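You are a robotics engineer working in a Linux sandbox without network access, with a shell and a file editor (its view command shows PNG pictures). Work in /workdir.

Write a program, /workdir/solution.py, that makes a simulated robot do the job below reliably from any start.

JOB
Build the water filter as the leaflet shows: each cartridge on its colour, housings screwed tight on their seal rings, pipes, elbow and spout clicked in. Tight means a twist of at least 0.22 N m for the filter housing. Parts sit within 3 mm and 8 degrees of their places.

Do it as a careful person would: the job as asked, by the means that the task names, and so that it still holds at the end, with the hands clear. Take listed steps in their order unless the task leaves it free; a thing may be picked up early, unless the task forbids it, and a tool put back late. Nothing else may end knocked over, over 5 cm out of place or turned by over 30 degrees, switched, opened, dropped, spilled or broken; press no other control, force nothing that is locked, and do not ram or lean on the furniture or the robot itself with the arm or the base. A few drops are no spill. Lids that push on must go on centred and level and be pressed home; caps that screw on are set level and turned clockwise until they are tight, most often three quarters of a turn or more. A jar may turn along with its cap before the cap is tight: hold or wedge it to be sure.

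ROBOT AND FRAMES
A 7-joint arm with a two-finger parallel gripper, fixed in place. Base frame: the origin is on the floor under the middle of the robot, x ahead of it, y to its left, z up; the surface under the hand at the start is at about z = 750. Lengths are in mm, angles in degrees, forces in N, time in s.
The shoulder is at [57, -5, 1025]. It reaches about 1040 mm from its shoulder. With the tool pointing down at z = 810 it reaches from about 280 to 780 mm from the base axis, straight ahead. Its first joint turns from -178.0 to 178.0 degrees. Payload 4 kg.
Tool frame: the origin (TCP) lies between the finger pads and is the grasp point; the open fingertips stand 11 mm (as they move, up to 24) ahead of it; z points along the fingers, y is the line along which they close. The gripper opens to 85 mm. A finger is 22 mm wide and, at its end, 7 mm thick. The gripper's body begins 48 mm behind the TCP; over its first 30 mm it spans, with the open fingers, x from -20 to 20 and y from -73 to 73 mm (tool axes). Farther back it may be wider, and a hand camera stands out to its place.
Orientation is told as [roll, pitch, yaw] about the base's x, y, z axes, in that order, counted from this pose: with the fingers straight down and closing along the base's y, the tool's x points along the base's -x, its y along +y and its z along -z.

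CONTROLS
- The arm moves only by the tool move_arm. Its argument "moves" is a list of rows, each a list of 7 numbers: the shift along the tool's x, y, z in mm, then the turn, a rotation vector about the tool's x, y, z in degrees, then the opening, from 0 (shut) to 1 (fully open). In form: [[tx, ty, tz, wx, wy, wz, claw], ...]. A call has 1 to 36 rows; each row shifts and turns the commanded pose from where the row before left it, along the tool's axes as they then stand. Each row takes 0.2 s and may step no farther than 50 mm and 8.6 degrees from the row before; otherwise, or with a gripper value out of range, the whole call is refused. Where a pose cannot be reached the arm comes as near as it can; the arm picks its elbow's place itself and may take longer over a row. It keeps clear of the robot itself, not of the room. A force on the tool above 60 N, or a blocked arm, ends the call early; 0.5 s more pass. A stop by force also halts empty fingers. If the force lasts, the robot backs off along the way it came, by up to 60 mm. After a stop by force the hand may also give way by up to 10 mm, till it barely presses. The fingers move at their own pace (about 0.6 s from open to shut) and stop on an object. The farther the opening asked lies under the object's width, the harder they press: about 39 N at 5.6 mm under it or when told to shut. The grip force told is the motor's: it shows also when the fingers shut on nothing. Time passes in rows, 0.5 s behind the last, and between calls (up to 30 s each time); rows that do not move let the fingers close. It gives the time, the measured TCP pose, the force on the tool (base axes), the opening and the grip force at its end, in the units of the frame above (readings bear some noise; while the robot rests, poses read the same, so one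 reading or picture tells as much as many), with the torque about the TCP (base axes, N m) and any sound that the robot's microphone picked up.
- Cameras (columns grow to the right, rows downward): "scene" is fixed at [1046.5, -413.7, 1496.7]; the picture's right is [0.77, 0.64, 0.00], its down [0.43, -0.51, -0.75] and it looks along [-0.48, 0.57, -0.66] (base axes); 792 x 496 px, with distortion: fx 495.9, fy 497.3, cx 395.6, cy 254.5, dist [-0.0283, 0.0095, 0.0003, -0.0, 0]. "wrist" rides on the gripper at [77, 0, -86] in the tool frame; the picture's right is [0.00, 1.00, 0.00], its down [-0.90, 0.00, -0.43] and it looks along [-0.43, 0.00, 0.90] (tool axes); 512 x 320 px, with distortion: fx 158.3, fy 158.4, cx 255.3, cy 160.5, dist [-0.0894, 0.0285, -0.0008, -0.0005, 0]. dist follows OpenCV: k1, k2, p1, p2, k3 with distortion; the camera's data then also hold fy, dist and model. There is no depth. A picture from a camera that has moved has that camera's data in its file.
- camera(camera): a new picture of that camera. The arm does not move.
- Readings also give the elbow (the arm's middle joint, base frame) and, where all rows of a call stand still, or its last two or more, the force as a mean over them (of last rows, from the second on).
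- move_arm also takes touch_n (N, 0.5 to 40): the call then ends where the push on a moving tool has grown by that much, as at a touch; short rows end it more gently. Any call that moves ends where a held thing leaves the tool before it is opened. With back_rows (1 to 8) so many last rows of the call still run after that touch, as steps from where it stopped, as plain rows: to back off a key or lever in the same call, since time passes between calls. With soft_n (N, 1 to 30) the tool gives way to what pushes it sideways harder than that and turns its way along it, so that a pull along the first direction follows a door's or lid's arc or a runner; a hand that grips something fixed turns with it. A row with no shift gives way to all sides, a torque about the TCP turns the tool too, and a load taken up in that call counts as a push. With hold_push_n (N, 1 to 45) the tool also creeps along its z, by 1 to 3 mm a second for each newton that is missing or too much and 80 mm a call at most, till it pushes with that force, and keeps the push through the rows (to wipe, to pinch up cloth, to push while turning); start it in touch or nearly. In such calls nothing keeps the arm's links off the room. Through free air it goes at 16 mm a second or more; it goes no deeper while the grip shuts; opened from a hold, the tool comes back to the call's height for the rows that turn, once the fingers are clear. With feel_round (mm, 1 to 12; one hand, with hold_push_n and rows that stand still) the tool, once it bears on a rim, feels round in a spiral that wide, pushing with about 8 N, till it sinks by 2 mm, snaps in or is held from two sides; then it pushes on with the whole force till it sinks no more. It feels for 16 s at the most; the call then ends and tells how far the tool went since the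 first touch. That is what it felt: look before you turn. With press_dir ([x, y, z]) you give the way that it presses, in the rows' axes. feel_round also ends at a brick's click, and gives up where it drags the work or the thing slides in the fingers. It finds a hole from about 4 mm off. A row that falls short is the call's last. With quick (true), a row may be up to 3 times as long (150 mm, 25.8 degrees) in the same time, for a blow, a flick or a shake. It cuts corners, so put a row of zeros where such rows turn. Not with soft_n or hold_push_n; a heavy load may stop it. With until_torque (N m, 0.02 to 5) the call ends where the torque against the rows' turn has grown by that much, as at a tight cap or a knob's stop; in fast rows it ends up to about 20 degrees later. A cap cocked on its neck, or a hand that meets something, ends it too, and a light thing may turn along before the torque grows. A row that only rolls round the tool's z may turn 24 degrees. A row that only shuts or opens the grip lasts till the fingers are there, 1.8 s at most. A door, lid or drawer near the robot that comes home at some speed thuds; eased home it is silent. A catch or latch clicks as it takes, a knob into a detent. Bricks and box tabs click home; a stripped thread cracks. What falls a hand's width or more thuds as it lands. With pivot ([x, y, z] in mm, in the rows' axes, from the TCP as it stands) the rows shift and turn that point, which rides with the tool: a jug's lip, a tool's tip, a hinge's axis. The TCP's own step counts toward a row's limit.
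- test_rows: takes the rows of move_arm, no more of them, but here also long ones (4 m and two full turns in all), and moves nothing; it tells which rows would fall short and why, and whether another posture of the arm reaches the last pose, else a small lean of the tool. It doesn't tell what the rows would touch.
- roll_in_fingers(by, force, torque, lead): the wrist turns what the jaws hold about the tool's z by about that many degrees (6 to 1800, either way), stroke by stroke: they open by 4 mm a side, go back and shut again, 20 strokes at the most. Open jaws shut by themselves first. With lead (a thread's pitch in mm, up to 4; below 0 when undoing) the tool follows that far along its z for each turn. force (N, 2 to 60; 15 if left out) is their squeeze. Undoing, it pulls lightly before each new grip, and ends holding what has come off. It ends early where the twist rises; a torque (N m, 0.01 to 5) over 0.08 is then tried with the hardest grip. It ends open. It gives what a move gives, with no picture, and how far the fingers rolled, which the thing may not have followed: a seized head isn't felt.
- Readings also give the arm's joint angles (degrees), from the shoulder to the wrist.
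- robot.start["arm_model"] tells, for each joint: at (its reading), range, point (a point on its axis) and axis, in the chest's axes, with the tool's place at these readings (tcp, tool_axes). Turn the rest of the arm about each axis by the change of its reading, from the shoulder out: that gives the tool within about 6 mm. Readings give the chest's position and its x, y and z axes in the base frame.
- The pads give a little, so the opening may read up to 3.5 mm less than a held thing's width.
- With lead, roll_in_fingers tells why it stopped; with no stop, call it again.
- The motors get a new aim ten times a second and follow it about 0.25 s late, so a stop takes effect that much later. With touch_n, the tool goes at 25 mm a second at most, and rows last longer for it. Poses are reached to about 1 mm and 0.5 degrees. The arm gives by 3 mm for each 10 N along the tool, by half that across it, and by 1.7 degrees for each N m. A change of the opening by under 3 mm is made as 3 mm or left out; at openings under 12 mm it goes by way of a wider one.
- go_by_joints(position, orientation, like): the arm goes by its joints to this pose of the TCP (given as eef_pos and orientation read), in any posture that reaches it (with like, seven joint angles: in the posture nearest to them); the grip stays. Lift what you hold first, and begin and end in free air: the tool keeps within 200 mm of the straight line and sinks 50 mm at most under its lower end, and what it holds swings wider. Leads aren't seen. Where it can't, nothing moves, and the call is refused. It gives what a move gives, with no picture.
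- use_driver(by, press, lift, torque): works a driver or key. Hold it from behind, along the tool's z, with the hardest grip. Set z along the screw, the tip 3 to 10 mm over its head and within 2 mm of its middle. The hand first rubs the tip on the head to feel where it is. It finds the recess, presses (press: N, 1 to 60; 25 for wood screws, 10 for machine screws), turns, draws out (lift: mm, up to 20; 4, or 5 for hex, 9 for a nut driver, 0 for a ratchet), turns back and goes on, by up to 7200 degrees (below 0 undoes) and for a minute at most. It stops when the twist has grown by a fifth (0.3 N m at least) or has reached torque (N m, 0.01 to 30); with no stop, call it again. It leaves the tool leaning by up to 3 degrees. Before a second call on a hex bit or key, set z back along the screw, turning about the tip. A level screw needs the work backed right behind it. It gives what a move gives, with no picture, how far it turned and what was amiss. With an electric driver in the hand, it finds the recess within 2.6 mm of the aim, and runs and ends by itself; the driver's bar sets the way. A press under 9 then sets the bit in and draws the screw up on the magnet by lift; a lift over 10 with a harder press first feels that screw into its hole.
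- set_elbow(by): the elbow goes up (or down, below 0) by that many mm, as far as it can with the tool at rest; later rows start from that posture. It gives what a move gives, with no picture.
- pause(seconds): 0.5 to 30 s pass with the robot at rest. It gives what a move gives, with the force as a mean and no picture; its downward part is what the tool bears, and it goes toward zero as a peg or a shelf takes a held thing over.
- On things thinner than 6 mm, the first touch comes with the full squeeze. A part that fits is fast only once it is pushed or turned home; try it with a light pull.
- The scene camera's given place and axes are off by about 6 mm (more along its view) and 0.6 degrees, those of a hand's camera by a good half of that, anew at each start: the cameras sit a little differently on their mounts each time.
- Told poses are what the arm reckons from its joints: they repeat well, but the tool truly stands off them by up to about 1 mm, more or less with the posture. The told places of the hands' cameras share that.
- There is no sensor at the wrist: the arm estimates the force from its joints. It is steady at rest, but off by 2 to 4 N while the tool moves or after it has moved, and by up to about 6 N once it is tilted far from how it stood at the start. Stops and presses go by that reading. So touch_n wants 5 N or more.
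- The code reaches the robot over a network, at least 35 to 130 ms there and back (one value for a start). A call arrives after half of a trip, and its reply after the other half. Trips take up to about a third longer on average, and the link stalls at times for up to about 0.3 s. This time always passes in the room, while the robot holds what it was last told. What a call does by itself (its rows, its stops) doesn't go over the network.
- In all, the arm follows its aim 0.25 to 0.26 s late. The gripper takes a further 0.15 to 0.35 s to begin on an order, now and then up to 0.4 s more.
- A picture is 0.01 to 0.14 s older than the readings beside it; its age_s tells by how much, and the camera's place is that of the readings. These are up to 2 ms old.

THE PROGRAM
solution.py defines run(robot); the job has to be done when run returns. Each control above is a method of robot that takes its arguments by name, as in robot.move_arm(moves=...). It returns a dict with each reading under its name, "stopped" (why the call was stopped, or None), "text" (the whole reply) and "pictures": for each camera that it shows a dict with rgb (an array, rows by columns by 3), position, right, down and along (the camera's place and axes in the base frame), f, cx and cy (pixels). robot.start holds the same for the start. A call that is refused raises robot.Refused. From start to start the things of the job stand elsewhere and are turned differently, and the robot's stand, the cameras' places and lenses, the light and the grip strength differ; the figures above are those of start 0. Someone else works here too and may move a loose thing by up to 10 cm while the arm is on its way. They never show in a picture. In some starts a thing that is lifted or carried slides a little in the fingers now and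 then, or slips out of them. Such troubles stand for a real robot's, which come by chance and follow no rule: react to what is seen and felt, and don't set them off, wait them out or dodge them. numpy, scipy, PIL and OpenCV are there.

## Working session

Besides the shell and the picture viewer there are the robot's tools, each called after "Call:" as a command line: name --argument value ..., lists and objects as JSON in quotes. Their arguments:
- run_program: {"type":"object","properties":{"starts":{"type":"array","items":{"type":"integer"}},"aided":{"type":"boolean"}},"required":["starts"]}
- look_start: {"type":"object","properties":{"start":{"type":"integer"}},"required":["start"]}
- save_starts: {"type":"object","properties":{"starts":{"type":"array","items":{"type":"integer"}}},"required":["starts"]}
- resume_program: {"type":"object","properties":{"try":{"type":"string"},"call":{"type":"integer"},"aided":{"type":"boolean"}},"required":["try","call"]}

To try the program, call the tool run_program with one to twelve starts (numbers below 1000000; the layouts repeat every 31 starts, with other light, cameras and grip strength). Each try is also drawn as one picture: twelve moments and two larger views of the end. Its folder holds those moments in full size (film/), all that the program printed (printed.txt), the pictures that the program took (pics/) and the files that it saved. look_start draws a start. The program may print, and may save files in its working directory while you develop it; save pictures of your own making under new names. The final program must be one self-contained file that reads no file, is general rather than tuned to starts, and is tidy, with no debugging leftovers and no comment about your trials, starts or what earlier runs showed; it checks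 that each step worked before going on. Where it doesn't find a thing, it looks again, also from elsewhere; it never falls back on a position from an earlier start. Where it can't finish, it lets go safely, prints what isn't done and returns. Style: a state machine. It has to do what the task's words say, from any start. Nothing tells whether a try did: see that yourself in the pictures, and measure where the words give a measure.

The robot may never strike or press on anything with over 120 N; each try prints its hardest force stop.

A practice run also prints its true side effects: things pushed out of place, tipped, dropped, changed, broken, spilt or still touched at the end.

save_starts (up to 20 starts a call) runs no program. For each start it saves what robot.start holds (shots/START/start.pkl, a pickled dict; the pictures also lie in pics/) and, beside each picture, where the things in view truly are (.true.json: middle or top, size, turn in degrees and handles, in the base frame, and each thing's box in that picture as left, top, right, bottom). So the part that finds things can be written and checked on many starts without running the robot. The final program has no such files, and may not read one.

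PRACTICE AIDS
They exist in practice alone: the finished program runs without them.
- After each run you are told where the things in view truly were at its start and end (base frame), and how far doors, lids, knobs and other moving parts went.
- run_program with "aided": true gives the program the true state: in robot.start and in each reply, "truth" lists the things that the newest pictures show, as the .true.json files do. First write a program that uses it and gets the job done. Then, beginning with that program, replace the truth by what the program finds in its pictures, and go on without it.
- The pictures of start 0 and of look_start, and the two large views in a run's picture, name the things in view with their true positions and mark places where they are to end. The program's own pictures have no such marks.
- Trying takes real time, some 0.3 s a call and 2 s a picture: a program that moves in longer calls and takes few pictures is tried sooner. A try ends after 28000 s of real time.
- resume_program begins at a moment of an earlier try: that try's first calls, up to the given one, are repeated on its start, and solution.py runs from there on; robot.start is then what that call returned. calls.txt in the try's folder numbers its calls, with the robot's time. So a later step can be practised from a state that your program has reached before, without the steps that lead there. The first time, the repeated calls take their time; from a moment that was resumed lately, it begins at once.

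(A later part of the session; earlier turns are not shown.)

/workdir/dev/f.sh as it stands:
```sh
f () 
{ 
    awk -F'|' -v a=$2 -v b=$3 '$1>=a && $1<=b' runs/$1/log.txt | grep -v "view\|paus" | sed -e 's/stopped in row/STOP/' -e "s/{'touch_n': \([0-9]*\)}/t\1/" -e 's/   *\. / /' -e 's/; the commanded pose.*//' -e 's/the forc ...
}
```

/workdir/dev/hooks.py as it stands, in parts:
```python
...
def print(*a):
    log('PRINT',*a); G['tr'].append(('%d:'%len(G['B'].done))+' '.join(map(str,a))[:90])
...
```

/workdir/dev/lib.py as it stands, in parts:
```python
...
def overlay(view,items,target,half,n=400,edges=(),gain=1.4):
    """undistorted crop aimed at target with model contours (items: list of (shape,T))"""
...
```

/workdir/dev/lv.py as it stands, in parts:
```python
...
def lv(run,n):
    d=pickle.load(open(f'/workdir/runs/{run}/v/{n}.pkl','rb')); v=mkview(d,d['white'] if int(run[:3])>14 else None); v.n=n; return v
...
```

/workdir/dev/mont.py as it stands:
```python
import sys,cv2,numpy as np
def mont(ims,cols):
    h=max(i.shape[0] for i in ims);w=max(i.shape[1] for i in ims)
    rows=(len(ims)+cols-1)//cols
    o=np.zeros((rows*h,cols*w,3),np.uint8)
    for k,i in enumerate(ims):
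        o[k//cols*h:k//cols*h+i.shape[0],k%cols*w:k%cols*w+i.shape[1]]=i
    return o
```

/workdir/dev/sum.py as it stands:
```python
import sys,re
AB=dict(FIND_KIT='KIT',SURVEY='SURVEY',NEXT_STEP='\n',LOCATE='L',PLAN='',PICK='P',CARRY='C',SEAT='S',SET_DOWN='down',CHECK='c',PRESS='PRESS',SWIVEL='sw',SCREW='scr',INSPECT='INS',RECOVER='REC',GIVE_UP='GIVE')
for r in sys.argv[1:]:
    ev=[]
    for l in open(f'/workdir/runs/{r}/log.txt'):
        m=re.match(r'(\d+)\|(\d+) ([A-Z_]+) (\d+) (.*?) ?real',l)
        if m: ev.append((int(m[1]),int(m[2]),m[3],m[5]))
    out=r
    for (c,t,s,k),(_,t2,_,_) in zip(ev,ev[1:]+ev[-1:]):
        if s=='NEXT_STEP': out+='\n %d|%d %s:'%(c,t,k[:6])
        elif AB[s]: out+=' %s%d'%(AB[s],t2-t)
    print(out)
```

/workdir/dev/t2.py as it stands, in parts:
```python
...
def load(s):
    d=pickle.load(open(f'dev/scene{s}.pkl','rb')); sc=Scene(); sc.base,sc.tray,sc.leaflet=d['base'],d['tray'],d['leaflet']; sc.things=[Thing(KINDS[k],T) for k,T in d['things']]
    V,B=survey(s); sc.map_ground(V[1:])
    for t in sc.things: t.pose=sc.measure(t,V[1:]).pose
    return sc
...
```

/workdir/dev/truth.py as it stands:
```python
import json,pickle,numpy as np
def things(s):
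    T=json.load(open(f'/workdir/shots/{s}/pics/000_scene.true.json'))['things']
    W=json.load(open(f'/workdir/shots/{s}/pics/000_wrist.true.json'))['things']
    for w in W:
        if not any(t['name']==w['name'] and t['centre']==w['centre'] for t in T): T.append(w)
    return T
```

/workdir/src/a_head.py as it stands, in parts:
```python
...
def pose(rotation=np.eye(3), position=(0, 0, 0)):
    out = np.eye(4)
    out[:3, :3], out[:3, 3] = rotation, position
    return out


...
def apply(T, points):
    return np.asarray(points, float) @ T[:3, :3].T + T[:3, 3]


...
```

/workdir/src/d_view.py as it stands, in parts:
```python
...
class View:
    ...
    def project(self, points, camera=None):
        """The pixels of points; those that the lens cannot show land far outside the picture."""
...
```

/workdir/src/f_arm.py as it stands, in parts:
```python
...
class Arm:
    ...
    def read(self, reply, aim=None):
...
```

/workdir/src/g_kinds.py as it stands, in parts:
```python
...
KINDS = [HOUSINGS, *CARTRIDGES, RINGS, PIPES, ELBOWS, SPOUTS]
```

```bash
cd /workdir; ls runs/015_start37 | head -20; grep -ho "heard[^]]*\|snap[a-z ]*\|crack[a-z ]*\|thud[a-z ]*\|click[a-z ]*" runs/015_*/log.txt | sort | uniq -c; awk -F'|' '$1>=808 && $1<=866' runs/015_start37/log.txt | grep -v "view\|paus" | sed -e 's/stopped in row/STOP/' -e 's/; the commanded pose.*//' -e 's/   *\. / /' -e "s/{'until_torque': 0.4}/UT/" | cut -c1-125
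```

```text
calls.txt
film
film.png
log.txt
pics
printed.txt
solution.py
v
     10 snap 
808|1098 move 13  p [522.2 372.7 1035.0] F [-1.0 -1.2 0.2] Mz -0.10 w 34.7   
808|1098 SEAT 9 housing real 1030
810|1099  inhand 0.92/66   [1.3 0.2 1.7 0.5 0.1 0.0]
810|1099  base 0.96/10 [0.19, -0.02, 0.0, 0.0, -0.0, 0.02]
811|1100 move 2 {'touch_n': 9} p [521.4 372.3 1030.2] F [-1.2 -1.4 -0.1] Mz -0.05 w 34.7   
812|1103 move 8 {'touch_n': 9} p [521.2 372.1 954.3] F [-0.5 1.0 0.3] Mz 0.02 w 34.7   
814|1104  inhand 0.91/65   [1.3 -0.1 1.7 0.7 0.4 -0.0]
814|1104  base 0.78/14 [0.25, -0.25, 0.0, 0.0, -0.0, -0.1]
815|1106 move 2 {'touch_n': 9} p [522.6 371.5 948.3] F [-0.9 0.6 -0.5] Mz 0.09 w 34.7   
817|1107  inhand 0.90/65   [1.4 -0.1 1.6 0.6 0.4 -0.0]
817|1107  base 0.83/14 [-0.24, 0.26, -0.01, -0.0, 0.0, 0.11]
818|1108 move 2 {'touch_n': 9} p [522.2 372.3 942.8] F [-1.9 0.6 -1.5] Mz 0.05 w 34.7   
820|1110 move 3  p [522.0 372.4 940.5] F [-1.4 -0.5 1.2] Mz 0.08 w 34.7   
821|1111 move 3  p [521.9 372.3 940.4] F [-2.3 -1.4 6.1] Mz 0.09 w 34.7   
822|1115 move 16  p [523.2 372.7 940.4] F [-1.6 -1.3 6.3] Mz 0.12 w 34.7   
823|1119 move 16  p [523.4 373.0 937.0] F [-1.0 2.0 0.1] Mz -0.02 w 34.7   
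824|1120 move 1  p [522.7 371.8 935.8] F [-1.5 0.4 1.4] Mz -0.02 w 55.2   
825|1122 move 4  p [523.9 372.8 980.6] F [-2.6 0.0 1.0] Mz -0.03 w 55.2   
825|1122 CHECK 9 housing real 1056
828|1124 move 4  p [535.9 274.1 923.3] F [-0.7 1.0 -0.1] Mz 0.01 w 55.2   
830|1125  base 0.55/55 [0.19, 0.81, 0.01, 0.0, -0.01, -0.41]
830|1125  atseat 0.84/143 [-0.2 0.8 9.8 1.0 0.2 -0.0]
830|1125 SCREW 9 housing real 1059
831|1127 move 1  p [535.7 274.4 923.2] F [0.2 -0.1 -0.6] Mz 0.06 w 46.5   
832|1131 move 19  p [525.0 373.6 973.3] F [-1.7 -1.3 0.2] Mz 0.00 w 46.5   
833|1132 move 1 {'touch_n': 15} p [524.5 374.0 958.3] F [-2.3 -1.1 -0.3] Mz 0.03 w 46.5   
835|1135 move 4 {'touch_n': 9} p [525.4 372.7 933.9] F [-1.2 -1.3 0.3] Mz 0.32 w 46.5   
836|1137 move 1  p [525.3 373.4 937.1] F [0.3 -0.3 2.6] Mz 0.14 w 34.7   
837|1144 move 34 UT p [524.8 374.8 935.0] F [-2.0 2.0 9.7] Mz 0.09 w 34.7   
838|1146 move 1  p [524.7 374.8 934.9] F [-1.1 -0.0 1.7] Mz 0.06 w 45.6   
839|1154 move 35  p [524.6 373.1 935.4] F [-0.8 -0.5 -1.2] Mz 0.01 w 45.6   
840|1154 move 1 {'touch_n': 9} p [524.7 373.3 931.5] F [-0.1 1.3 1.9] Mz 0.08 w 45.6   
841|1156 move 1  p [525.3 373.6 935.2] F [0.4 0.2 6.4] Mz -0.07 w 33.9   
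842|1165 move 34 UT p [524.6 374.4 933.4] F [-0.3 1.2 9.8] Mz 0.02 w 33.9   
843|1167 move 1  p [524.6 374.4 933.3] F [-0.7 -0.2 -0.1] Mz 0.01 w 45.9   
844|1174 move 35  p [524.9 372.8 931.8] F [-0.8 -1.6 1.0] Mz 0.14 w 45.9   
845|1175 move 1 {'touch_n': 9} p [525.3 373.5 929.0] F [-0.6 -0.5 3.7] Mz 0.06 w 45.9   
846|1177 move 1  p [524.9 373.9 932.6] F [-1.4 -0.1 7.0] Mz -0.18 w 34.7   
847|1189 move 34 UT p [524.7 373.6 930.5] F [-2.0 1.8 10.1] Mz 0.02 w 34.7   
848|1191 move 1  p [524.6 373.5 930.4] F [-1.0 0.8 -1.0] Mz -0.01 w 45.6   
849|1198 move 35  p [524.4 373.2 928.4] F [-2.1 1.3 0.0] Mz 0.10 w 45.6   
850|1199 move 1 {'touch_n': 9} p [524.9 373.8 927.0] F [-2.7 0.8 4.0] Mz 0.19 w 45.9   
851|1201 move 1  p [524.9 373.8 930.4] F [-3.6 -1.2 8.1] Mz -0.01 w 33.9   
852|1208 move 34 UT p [524.9 373.5 928.4] F [-4.3 1.0 14.1] Mz 0.01 w 33.9   
853|1210 move 1  p [524.9 373.4 928.3] F [-2.6 0.6 1.6] Mz 0.00 w 45.6   
854|1217 move 35  p [524.7 373.4 926.1] F [-1.5 -0.1 2.4] Mz 0.00 w 45.9   
855|1218 move 1 {'touch_n': 9} p [524.7 373.6 925.7] F [-2.8 -2.1 9.1] Mz -0.01 w 46.8   
856|1220 move 1  p [525.3 373.6 929.4] F [-2.4 -1.4 13.4] Mz -0.01 w 34.4   
857|1227 move 34 UT p [524.9 373.6 927.7] F [-0.8 -1.7 1.6] Mz -0.23 w 34.4 STOP 34: the torque grew by the amount asked
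858|1228 move 4  p [524.9 373.6 927.7] F [-0.8 -2.3 0.5] Mz 0.38 w 34.4   
859|1230 move 1  p [524.9 373.6 927.7] F [-1.6 -2.1 -0.2] Mz 0.08 w 45.9   
859|1230  twist 0.30
860|1231 move 3  p [524.7 374.1 963.1] F [0.3 -0.5 -0.7] Mz 0.02 w 46.5   
861|1234 move 15  p [432.7 422.4 923.8] F [-0.7 -1.7 -1.0] Mz -0.09 w 46.5   
864|1237 move 6  p [537.4 275.9 922.4] F [-2.0 -0.7 0.6] Mz -0.04 w 45.9   
866|1238  base 0.54/42 [0.56, -0.03, 0.15, -0.01, -0.01, -0.16]
866|1238  atseat 0.79/184 [0.3 0.6 1.0 0.8 0.2 0.0]
866|1238 NEXT_STEP 10 housing real 1205
866|1238 LOCATE 10 housing real 1205
```

```bash
cd /workdir; . dev/f.sh; f 015_start37 262 336 100 | grep -v "base" | sed -e 's/ Mz [-0-9.]*//' -e 's/move //' | cut -c1-75 | grep -v "^2[6]" | head -60; for r in 015_start37 015_start53 015_start34; do awk '/CHECK|PRESS|NEXT_STEP/{k=$4} /atseat/{if(k=="seal") printf "%s; ", $0}' runs/$r/log.txt | sed 's/|[0-9]* *atseat//g'; echo; done
```

```text
270 3  p [536.3 350.1 833.1] F [-1.3 -0.7 1.2] w 6.4   
271 3  p [536.3 350.1 833.0] F [-2.1 -1.6 5.1] w 6.4   
272 3  p [536.3 350.1 833.1] F [-1.3 -0.8 2.5] w 6.4   
273 3  p [536.3 350.1 833.1] F [-0.8 -0.3 0.6] w 6.4   
274 1  p [536.2 350.1 833.1] F [-1.2 -0.5 -0.0] w 26.9   
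275 4  p [534.9 349.1 877.7] F [-0.1 -0.3 -0.8] w 26.9   
275 CHECK 3 seal ring real 384
278 2  p [534.9 349.4 923.6] F [-0.3 -0.6 -1.3] w 26.9   
279 2  p [536.9 275.9 923.2] F [-1.0 -0.7 0.5] w 26.9   
281  atseat 0.99/191 [-0.0 0.1 10.8 14.1 13.1 0.1]
281 PRESS 3 seal ring real 388
282 1  p [536.4 275.6 923.2] F [-0.2 -1.7 -0.1] w 56.8   
283 3  p [523.0 373.6 918.9] F [-1.6 -0.8 -0.6] w 56.8   
284 3 t15 p [523.6 373.8 878.6] F [0.3 0.0 -0.2] w 56.8   
285 7 t9 p [523.4 373.1 833.3] F [-1.3 -0.8 0.0] w 56.8   
286 1  p [522.7 373.7 834.0] F [-2.2 0.4 0.8] w 51.2   
288 3  p [523.2 374.1 832.4] F [-4.3 2.5 2.8] w 51.2   
289 3  p [523.1 375.1 829.9] F [-2.0 3.2 3.5] w 51.5   
290 3  p [523.0 375.4 827.6] F [-2.1 4.0 3.2] w 51.5   
291 3  p [522.1 375.1 824.0] F [-2.5 3.9 2.1] w 51.5   
292 3  p [522.5 375.3 820.9] F [-3.0 3.3 2.5] w 51.5   
293 3  p [522.6 375.5 818.8] F [-3.1 4.0 3.6] w 51.5   
294 3  p [522.6 375.5 817.9] F [-3.3 3.8 5.6] w 51.5   
295 3  p [523.0 375.5 817.2] F [-4.2 2.1 9.5] w 52.1   
296 3  p [523.2 375.4 816.8] F [-5.2 1.1 13.4] w 53.2   
297 3  p [523.2 375.1 816.3] F [-6.3 0.9 16.7] w 53.5   
298 4  p [523.1 375.3 816.6] F [-2.3 4.4 7.8] w 52.9   
299 3  p [522.8 375.5 817.2] F [-1.0 5.6 3.7] w 52.1   
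300 1  p [522.7 375.7 817.5] F [-1.2 0.1 -1.0] w 57.1   
301 1  p [522.8 373.5 818.5] F [-2.3 -1.1 -1.0] w 57.1   
302 4  p [523.3 373.5 863.6] F [-1.8 -0.2 -0.6] w 57.1   
302 CHECK 3 seal ring real 422
305 2  p [523.1 372.9 919.6] F [-0.4 0.5 -0.4] w 57.1   
306 3  p [536.1 275.2 923.5] F [-0.7 0.3 1.1] w 57.1   
308  atseat 0.95/194 [-0.4 0.5 8.9 4.8 15.1 0.1]
308 PRESS 3 seal ring real 425
309 1  p [536.5 275.3 923.5] F [-1.3 -0.7 0.4] w 57.1   
310 3  p [524.3 372.5 920.1] F [-2.2 -2.0 -1.0] w 57.1   
311 3 t15 p [523.8 372.5 879.5] F [-1.6 0.5 0.3] w 57.1   
312 7 t9 p [524.2 372.6 833.9] F [-2.1 1.4 -0.2] w 57.1   
313 1  p [524.2 372.7 834.2] F [-2.0 1.4 -0.1] w 51.2   
315 3  p [523.7 373.2 831.1] F [-1.6 1.0 1.1] w 51.2   
316 3  p [523.8 372.7 828.0] F [-2.6 -0.0 0.2] w 51.2   
317 3  p [524.0 373.0 825.2] F [-2.7 -0.3 -0.8] w 51.2   
318 3  p [524.1 373.0 822.1] F [-3.4 -0.2 0.0] w 51.2   
319 3  p [524.3 372.8 819.3] F [-3.6 1.2 -0.5] w 51.2   
320 3  p [524.3 372.8 817.2] F [-2.6 1.5 1.5] w 51.2   
321 3  p [524.2 372.9 817.0] F [-4.1 0.3 6.6] w 51.2   
322 3  p [524.1 373.0 817.0] F [-3.5 -0.7 11.1] w 51.2   
323 3  p [524.0 373.1 816.8] F [-3.9 -1.8 15.9] w 51.5   
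324 4  p [524.2 372.7 817.2] F [-0.3 0.8 4.5] w 50.7   
325 3  p [523.7 372.5 817.0] F [-0.2 0.7 2.9] w 50.7   
326 3  p [523.3 372.3 817.0] F [-2.0 -0.1 1.7] w 50.7 STOP 3: the held thin
327 3  p [524.0 372.0 817.9] F [-2.6 0.4 0.5] w 50.7   
328 1  p [524.1 371.9 817.8] F [-2.5 0.4 0.5] w 56.8   
329 1  p [523.9 371.7 822.8] F [-1.6 -1.4 -0.9] w 56.8   
330 4  p [523.4 371.6 868.2] F [-0.9 0.5 -1.7] w 56.8   
330 CHECK 3 seal ring real 457
333 2  p [524.3 371.8 919.4] F [-0.2 -0.9 -1.0] w 56.8   
334 3  p [537.4 275.6 924.2] F [-0.8 0.6 -1.1] w 56.8   
281 0.99/191 [-0.0 0.1 10.8 14.1 13.1 0.1]; 308 0.95/194 [-0.4 0.5 8.9 4.8 15.1 0.1]; 336 0.92/113 [-0.3 0.0 1.4 -1.2 -0.1 0.0]; 378 0.97/182 [0.0 -0.6 11.4 20.9 -6.2 -0.0]; 400 0.98/179 [0.0 -0.3 11.3 18.8 -6.9 -0.0]; 428 0.92/186 [-0.1 -0.3 10.7 -1.8 -16.9 -0.1]; 454 0.92/111 [-0.0 -0.1 0.7 -0.5 0.2 0.0]; 495 0.92/111 [-0.2 0.1 1.8 -1.9 0.5 0.0]; 
264 0.82/114 [-1.2 0.5 2.3 -2.0 -1.4 -0.0]; 293 0.79/144 [-0.9 0.1 2.7 -7.9 -3.5 -0.1]; 335 0.90/181 [-0.7 0.1 9.2 14.1 0.9 0.0]; 364 0.85/138 [0.5 0.6 2.2 -2.6 -1.1 -0.0]; 406 0.80/108 [0.1 0.4 2.0 -1.9 -1.3 -0.0]; 434 0.82/127 [-0.6 -0.0 1.9 -7.2 0.1 -0.0]; 
773 0.93/114 [-0.3 -0.4 2.1 -0.9 -0.5 -0.0]; 815 0.98/221 [0.5 0.4 11.5 -3.0 19.7 0.2]; 838 0.95/253 [1.5 1.1 13.7 -7.8 22.9 0.2]; 868 0.92/278 [1.9 0.1 13.2 6.0 23.8 0.2]; 910 0.97/119 [0.5 0.4 1.5 1.2 1.0 0.0]; 
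```

```bash
cd /workdir; python3 dev/sum.py 015_start34 | head -8; grep "PRINT" runs/015_start34/log.txt | cut -c1-100; . dev/f.sh; f 015_start34 150 262 120 | grep -v "^[0-9]* move"
```

```text
015_start34 KIT66
 49|66 pipe: L35 P17 C10 S20 c4
 97|152 pipe: L8 P24 C11 down11 L8 P20 C11 S21 c9 REC1 SURVEY106 REC27 SURVEY102
 350|511 elbow: L35 P31 C13 S3 REC14 down12 SURVEY125
 479|744 elbow: L38 P30 C12 S3 REC13 down12 SURVEY123
 608|975 elbow: L37 P27 C13 S1 REC13 down11 SURVEY118
 733|1195 seal r: L38 P15 C9 S11 c5
 773|1273 seal r: L9 P18 C8 S13 c5 PRESS22 c5 PRESS32 c4
178|275 PRINT CHECK: the pipe is not in its seat
264|382 PRINT SURVEY: no pipe is found
264|382 PRINT SKIP pipe
377|593 PRINT SEAT: the base is no longer where it was
506|827 PRINT SEAT: the base is no longer where it was
632|1053 PRINT SEAT: the base is no longer where it was
632|1053 PRINT SKIP elbow
1034|1600 PRINT SEAT: the base is no longer where it was
1158|1789 PRINT SEAT: the base is no longer where it was
1282|1983 PRINT SEAT: the base is no longer where it was
1282|1983 PRINT SKIP carbon cartridge
150  inhand 0.82/185   [-1.4 0.2 -0.3 -0.2 -1.0 -0.3]
153 SEAT 1 pipe real 218
155  inhand 0.11/178 loose 0.33  [-1.4 0.2 -0.3 -0.2 -1.0 -0.3]
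155  base 0.86/119 [-1.43, 0.35, 0.55, -0.08, 0.04, 0.11]
158  inhand 0.09/183 loose 0.28  [-1.4 0.2 -0.3 -0.2 -1.0 -0.3]
158  base 0.85/103 [0.1, -0.15, 0.09, 0.0, -0.01, 0.02]
172 CHECK 1 pipe real 245
178  base 0.82/248 [0.84, -0.54, -0.5, -0.23, -0.06, -0.29]
178  atseat 0.31/200 [-0.4 0.0 -0.2 0.1 0.1 -0.1]
178 PRINT CHECK: the pipe is not in its seat
178 RECOVER 1 pipe real 250
179 SURVEY 1 pipe real 251
210  base 0.89/792 [0.49, 0.47, 0.25, 0.01, -0.01, 0.08]
210  atseat 0.47/276 [-0.2 0.0 -0.1 0.6 0.1 0.0]
210  search housing ['[754.7 -74.1 818.4]', '[834.3 -43.5 818.5]', '[810.2 85.3 818.4]'] 
210  search sediment cartridge ['[433.9 416.6 804.4]'] 
210  search carbon cartridge ['[431.7 303.1 804.6]'] 
210  search mineral cartridge ['[340.4 324.5 805.0]'] 
210  search seal ring ['[540.2 105.2 767.0]', '[608.2 39.0 766.9]', '[471.9 171.4 766.8]'] 
210  search pipe [] MISSING
210  search elbow ['[396.1 164.3 765.0]'] 
210  search spout ['[858.4 14.0 763.8]'] 
210  search pipe [] MISSING
210  search pipe [] MISSING
210  search pipe [] MISSING
```

```bash
cd /workdir; grep "view" runs/015_start34/log.txt | awk -F'|' '$1>=140 && $1<=180 || $1>=370 && $1<=378|| $1>=1025 && $1<=1034' | tr '\n' ' '; . dev/f.sh; f 015_start34 372 377 120 | grep -v "^[0-9]* move";  f 015_start34 1028 1034 120 | grep -v "^[0-9]* move"
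```

```text
143|228   view 32 150|235   view 33 155|246   view 34 158|249   view 35 174|267   view 36 178|275   view 37 374|591   view 98 377|593   view 99 1034|1600   view 243 372 SEAT 1 elbow real 527
374  inhand 0.79/89   [-0.3 0.6 -0.6 0.0 -0.5 -0.2]
374  base 0.44/115 [-1.34, -0.16, -0.19, -0.22, -0.06, 0.34]
377  inhand 0.83/89   [-0.3 0.5 -0.6 0.0 -0.3 0.0]
377  base 0.31/109 [0.06, -0.27, -0.24, -0.07, 0.05, -0.19]
377 PRINT SEAT: the base is no longer where it was
377 RECOVER 1 elbow real 532
1034  inhand 0.47/89 loose 0.67 SLID [-3.6 0.8 0.2 3.4 12.7 6.7]
1034  base 0.37/75 [-0.05, 0.61, 0.05, -0.0, -0.01, -0.2]
1034 PRINT SEAT: the base is no longer where it was
1034 RECOVER 5 carbon cartridge real 1526
```

```bash
cd /workdir; python3 dev/lv.py 4 015_start34:33:60 015_start34:34:60 015_start34:36:60 015_start34:37:60; cp dev/z.png dev/z1.png;  python3 dev/lv.py 3 015_start34:34:f 015_start34:37:f 015_start34:99:f; python3 -c "
import cv2,numpy as np
a=cv2.imread('dev/z1.png');b=cv2.imread('dev/z.png');w=max(a.shape[1],b.shape[1])
f=lambda i:np.pad(i,((0,0),(0,w-i.shape[1]),(0,0)))
cv2.imwrite('dev/z.png',np.vstack([f(a),f(b)]))"
```

```text
(no output)
```

View /workdir/dev/z.png

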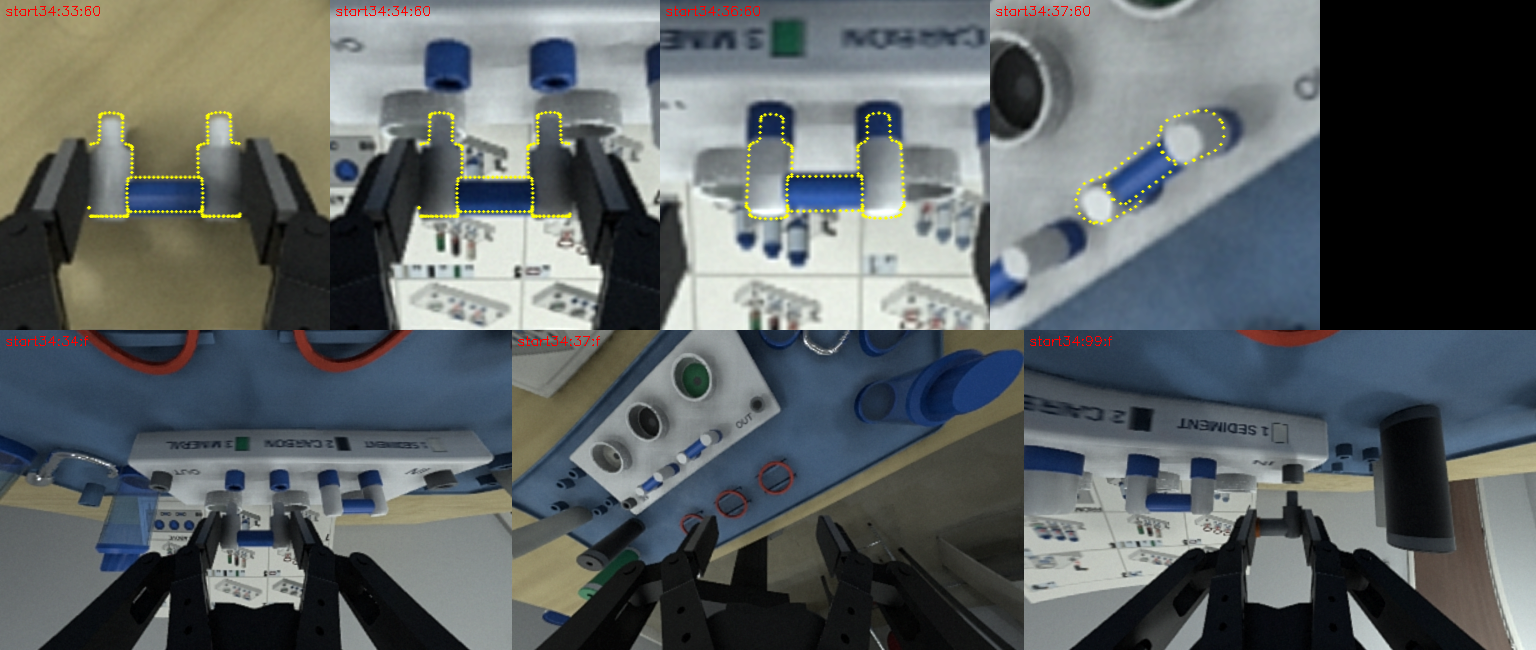

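```bash
cd /workdir; cat dev/lib.py; python3 - <<'E'
import json
t=json.load(open('/workdir/shots/0/pics/000_scene.true.json')) if 0 else None
import glob
f=glob.glob('/workdir/shots/0/**/*scene*.true.json',recursive=True)[0]
d=json.load(open(f))
for x in (d if isinstance(d,list) else d.get('things',d)): print({k:v for k,v in x.items() if k in('name','size','size_mm')})
E
```

```text
import glob,sys,pickle,json,time
sys.path.insert(0,'/workdir/dev')
for f in sorted(glob.glob('/workdir/src/[a-z]_*.py')): exec(compile(open(f).read(),f,'exec'))
from mont import mont
from truth import things
np.set_printoptions(precision=2,suppress=True,linewidth=200)
def overlay(view,items,target,half,n=400,edges=(),gain=1.4):
    """undistorted crop aimed at target with model contours (items: list of (shape,T))"""
    P=view.pose; z=unit(target-P[:3,3]); x=unit(P[:3,0]-z*(z@P[:3,0])); y=np.cross(z,x)
    g=np.linspace(-half,half,n); G=target+g[None,:,None]*x+g[:,None,None]*y
    uv=view.project(G).astype(np.float32)
    im=cv2.convertScaleAbs(cv2.remap(np.ascontiguousarray(view.rgb[:,:,::-1]),uv,None,cv2.INTER_CUBIC),alpha=gain*150/np.exp(view.white[2]))
    D=np.linalg.norm(target-P[:3,3])
    def dot(r,c):
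        q=np.c_[r@x,r@y]/(r@z)[:,None]*D; q=(q+half)/(2*half)*(n-1)
        for u in q:
            if abs(u).max()<5000: cv2.circle(im,(int(u[0]*16),int(u[1]*16)),16,c,-1,cv2.LINE_AA,4)
    for sh,T in items:
        pts=visible_contours(view,sh,T)[0]
        if len(pts): dot(apply(T,pts)-P[:3,3],(0,255,255))
    for e in edges:
        if len(e.pixels): dot(view.rays(e.pixels),(0,0,255))
    return im
def tpose(t,z=None):
    c=np.array(t['centre'],float)
    if z is not None: c[2]=z
    return shift(c)@turn(Z,t['yaw'])
def hand_mask_rough(v):
    v.free[186:]=0; v.free[186:255,205:305]=1
def mkview(d,white=None):
    v=View(dict(right=d['told'][:3,0],down=d['told'][:3,1],along=d['told'][:3,2],position=d['told'][:3,3],f=d['focus'][0],fy=d['focus'][1],cx=d['centre'][0],cy=d['centre'][1],dist=d['lens'],rgb=d['rgb']),[] if white is None else [white]*3)
    v.pose=d['pose']; v.tool=d['tool']; v.width=d['width']; v.name=d.get('name'); v.d=d; mask_hand(v,v.tool,v.width); return v
class FakeEye(Eye):
    def __init__(s): s.correction=np.eye(4)
    def place(s,v): v.pose=v.told@s.correction
def recal(V,cal,B0):
    e=FakeEye(); B=e.calibrate(cal,B0)
    for v in V: e.place(v)
    return B,e.correction
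{'name': 'filter base', 'size': [310.0, 128.0, 53.0]}
{'name': 'seal ring', 'size': [58.0, 58.0, 5.0]}
{'name': 'sediment cartridge', 'size': [39.0, 39.0, 100.0]}
{'name': 'seal ring', 'size': [58.0, 58.0, 5.0]}
{'name': 'carbon cartridge', 'size': [39.0, 39.0, 100.0]}
{'name': 'seal ring', 'size': [58.0, 58.0, 5.0]}
{'name': 'mineral cartridge', 'size': [39.0, 39.0, 100.0]}
{'name': 'filter housing', 'size': [56.0, 56.0, 127.0]}
{'name': 'filter housing', 'size': [56.0, 56.0, 127.0]}
{'name': 'filter housing', 'size': [56.0, 56.0, 127.0]}
{'name': 'link pipe', 'size': [56.0, 16.0, 37.0]}
{'name': 'link pipe', 'size': [56.0, 16.0, 37.0]}
{'name': 'inlet elbow', 'size': [37.0, 16.0, 37.0]}
{'name': 'filter spout', 'size': [20.0, 65.0, 144.0]}
{'name': 'filter kit tray', 'size': [740.0, 320.0, 41.0]}
```

```bash
cd /workdir; cat > dev/t.py <<'E'
exec(open('/workdir/dev/lv.py').read().split("if __name__")[0])
ims=[]
for n in (101,111,121,132):
    v=lv('015_start37',n); d=v.d; kk,T=d['things'][d['part']]; sh=KINDS[kk].shape
    print(n,d['state'],KINDS[kk].name)
for n,ks in ((99,(1,2,3)),(109,(1,2,3)),(110,(1,2,3)),(129,(0,)),(130,(0,))):
    v=lv('015_start37',n); d=v.d
    for kk,T in d['things']:
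        if kk in ks:
            sh=KINDS[kk].shape; c=apply(T,sh.middle); p=v.project(c[None])[0]
            if 60<p[0]<450 and 30<p[1]<230 and np.linalg.norm(c-v.pose[:3,3])<270 and len(ims)<10: ims.append(overlay(v,[],c,70,n=330,gain=1.6))
cv2.imwrite('/workdir/dev/z.png',mont(ims,5))
E
python3 dev/t.py
```

```text
101 pick sediment cartridge
111 pick carbon cartridge
121 pick mineral cartridge
132 carry housing
```

View /workdir/dev/z.png

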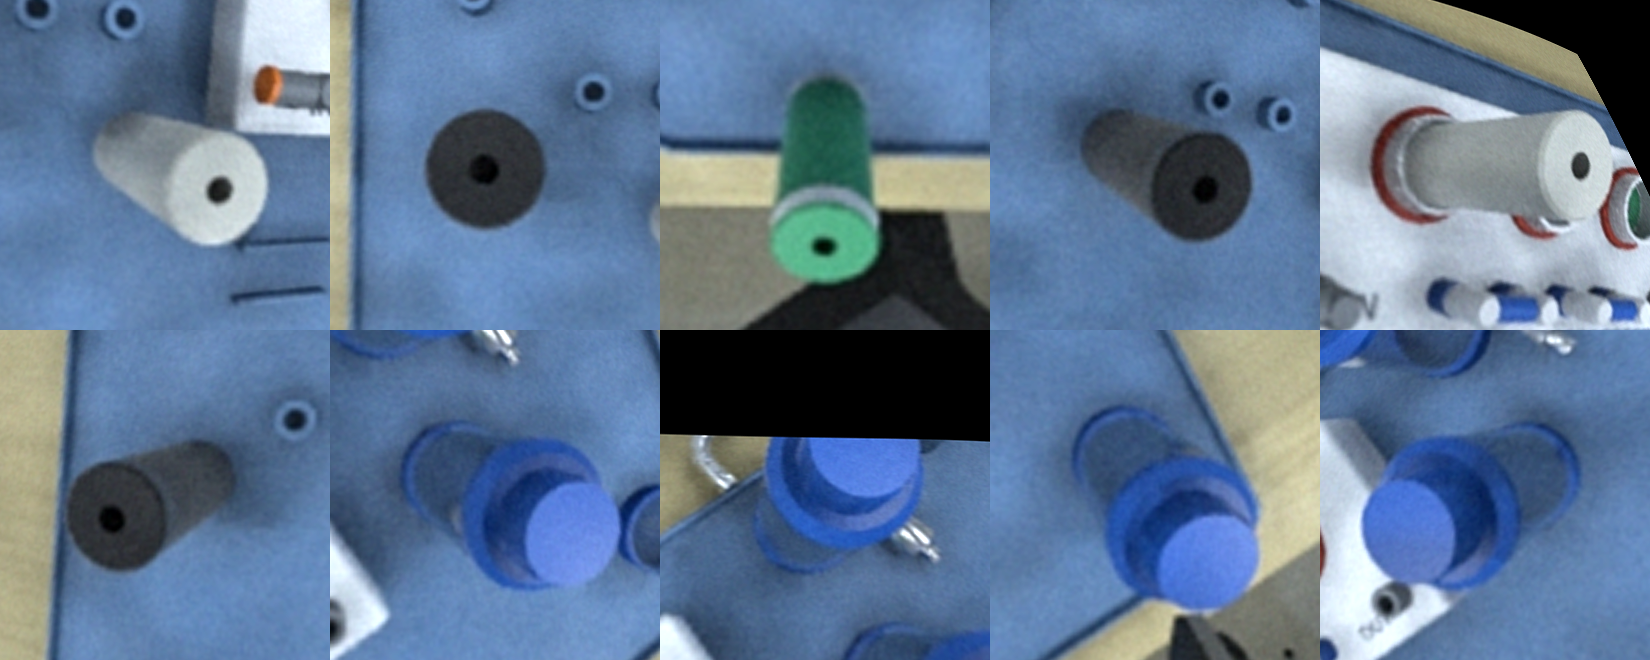

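```bash
cd /workdir; cat > dev/t.py <<'E'
exec(open('/workdir/dev/lv.py').read().split("if __name__")[0])
# lowest-angle views of cartridges and housings
best={}
for run in ('015_start34','015_start37','015_start53'):
    for f in glob.glob(f'/workdir/runs/{run}/v/[0-9]*.pkl'):
        d=pickle.load(open(f,'rb')); n=int(f.split('/')[-1][:-4]); P=d['pose']
        for kk,T in d['things']:
            if kk>3 or ('load' in d and d['load'][0]==kk) or T[2,3]>765: continue
            c=apply(T,KINDS[kk].shape.middle); r=c-P[:3,3]; l=r@P[:3,:3]
            if l[2]>0 and abs(l[0]/l[2])<1.0 and -0.6<l[1]/l[2]<0.25:
                best.setdefault(kk,[]).append((np.linalg.norm(r)*(1+2*abs(r[2])/np.linalg.norm(r)),run,n,T))
ims=[]
for kk in (1,2,3,0):
    for s,run,n,T in sorted(best[kk],key=lambda e:e[0])[:9:4][:2]:
        v=lv(run,n); sh=KINDS[kk].shape; im=overlay(v,[(sh,T)] ,apply(T,sh.middle),70,n=400,gain=1.8); ims.append(im)
cv2.imwrite('/workdir/dev/z.png',mont(ims,4))
E
python3 dev/t.py
```

```text
(no output)
```

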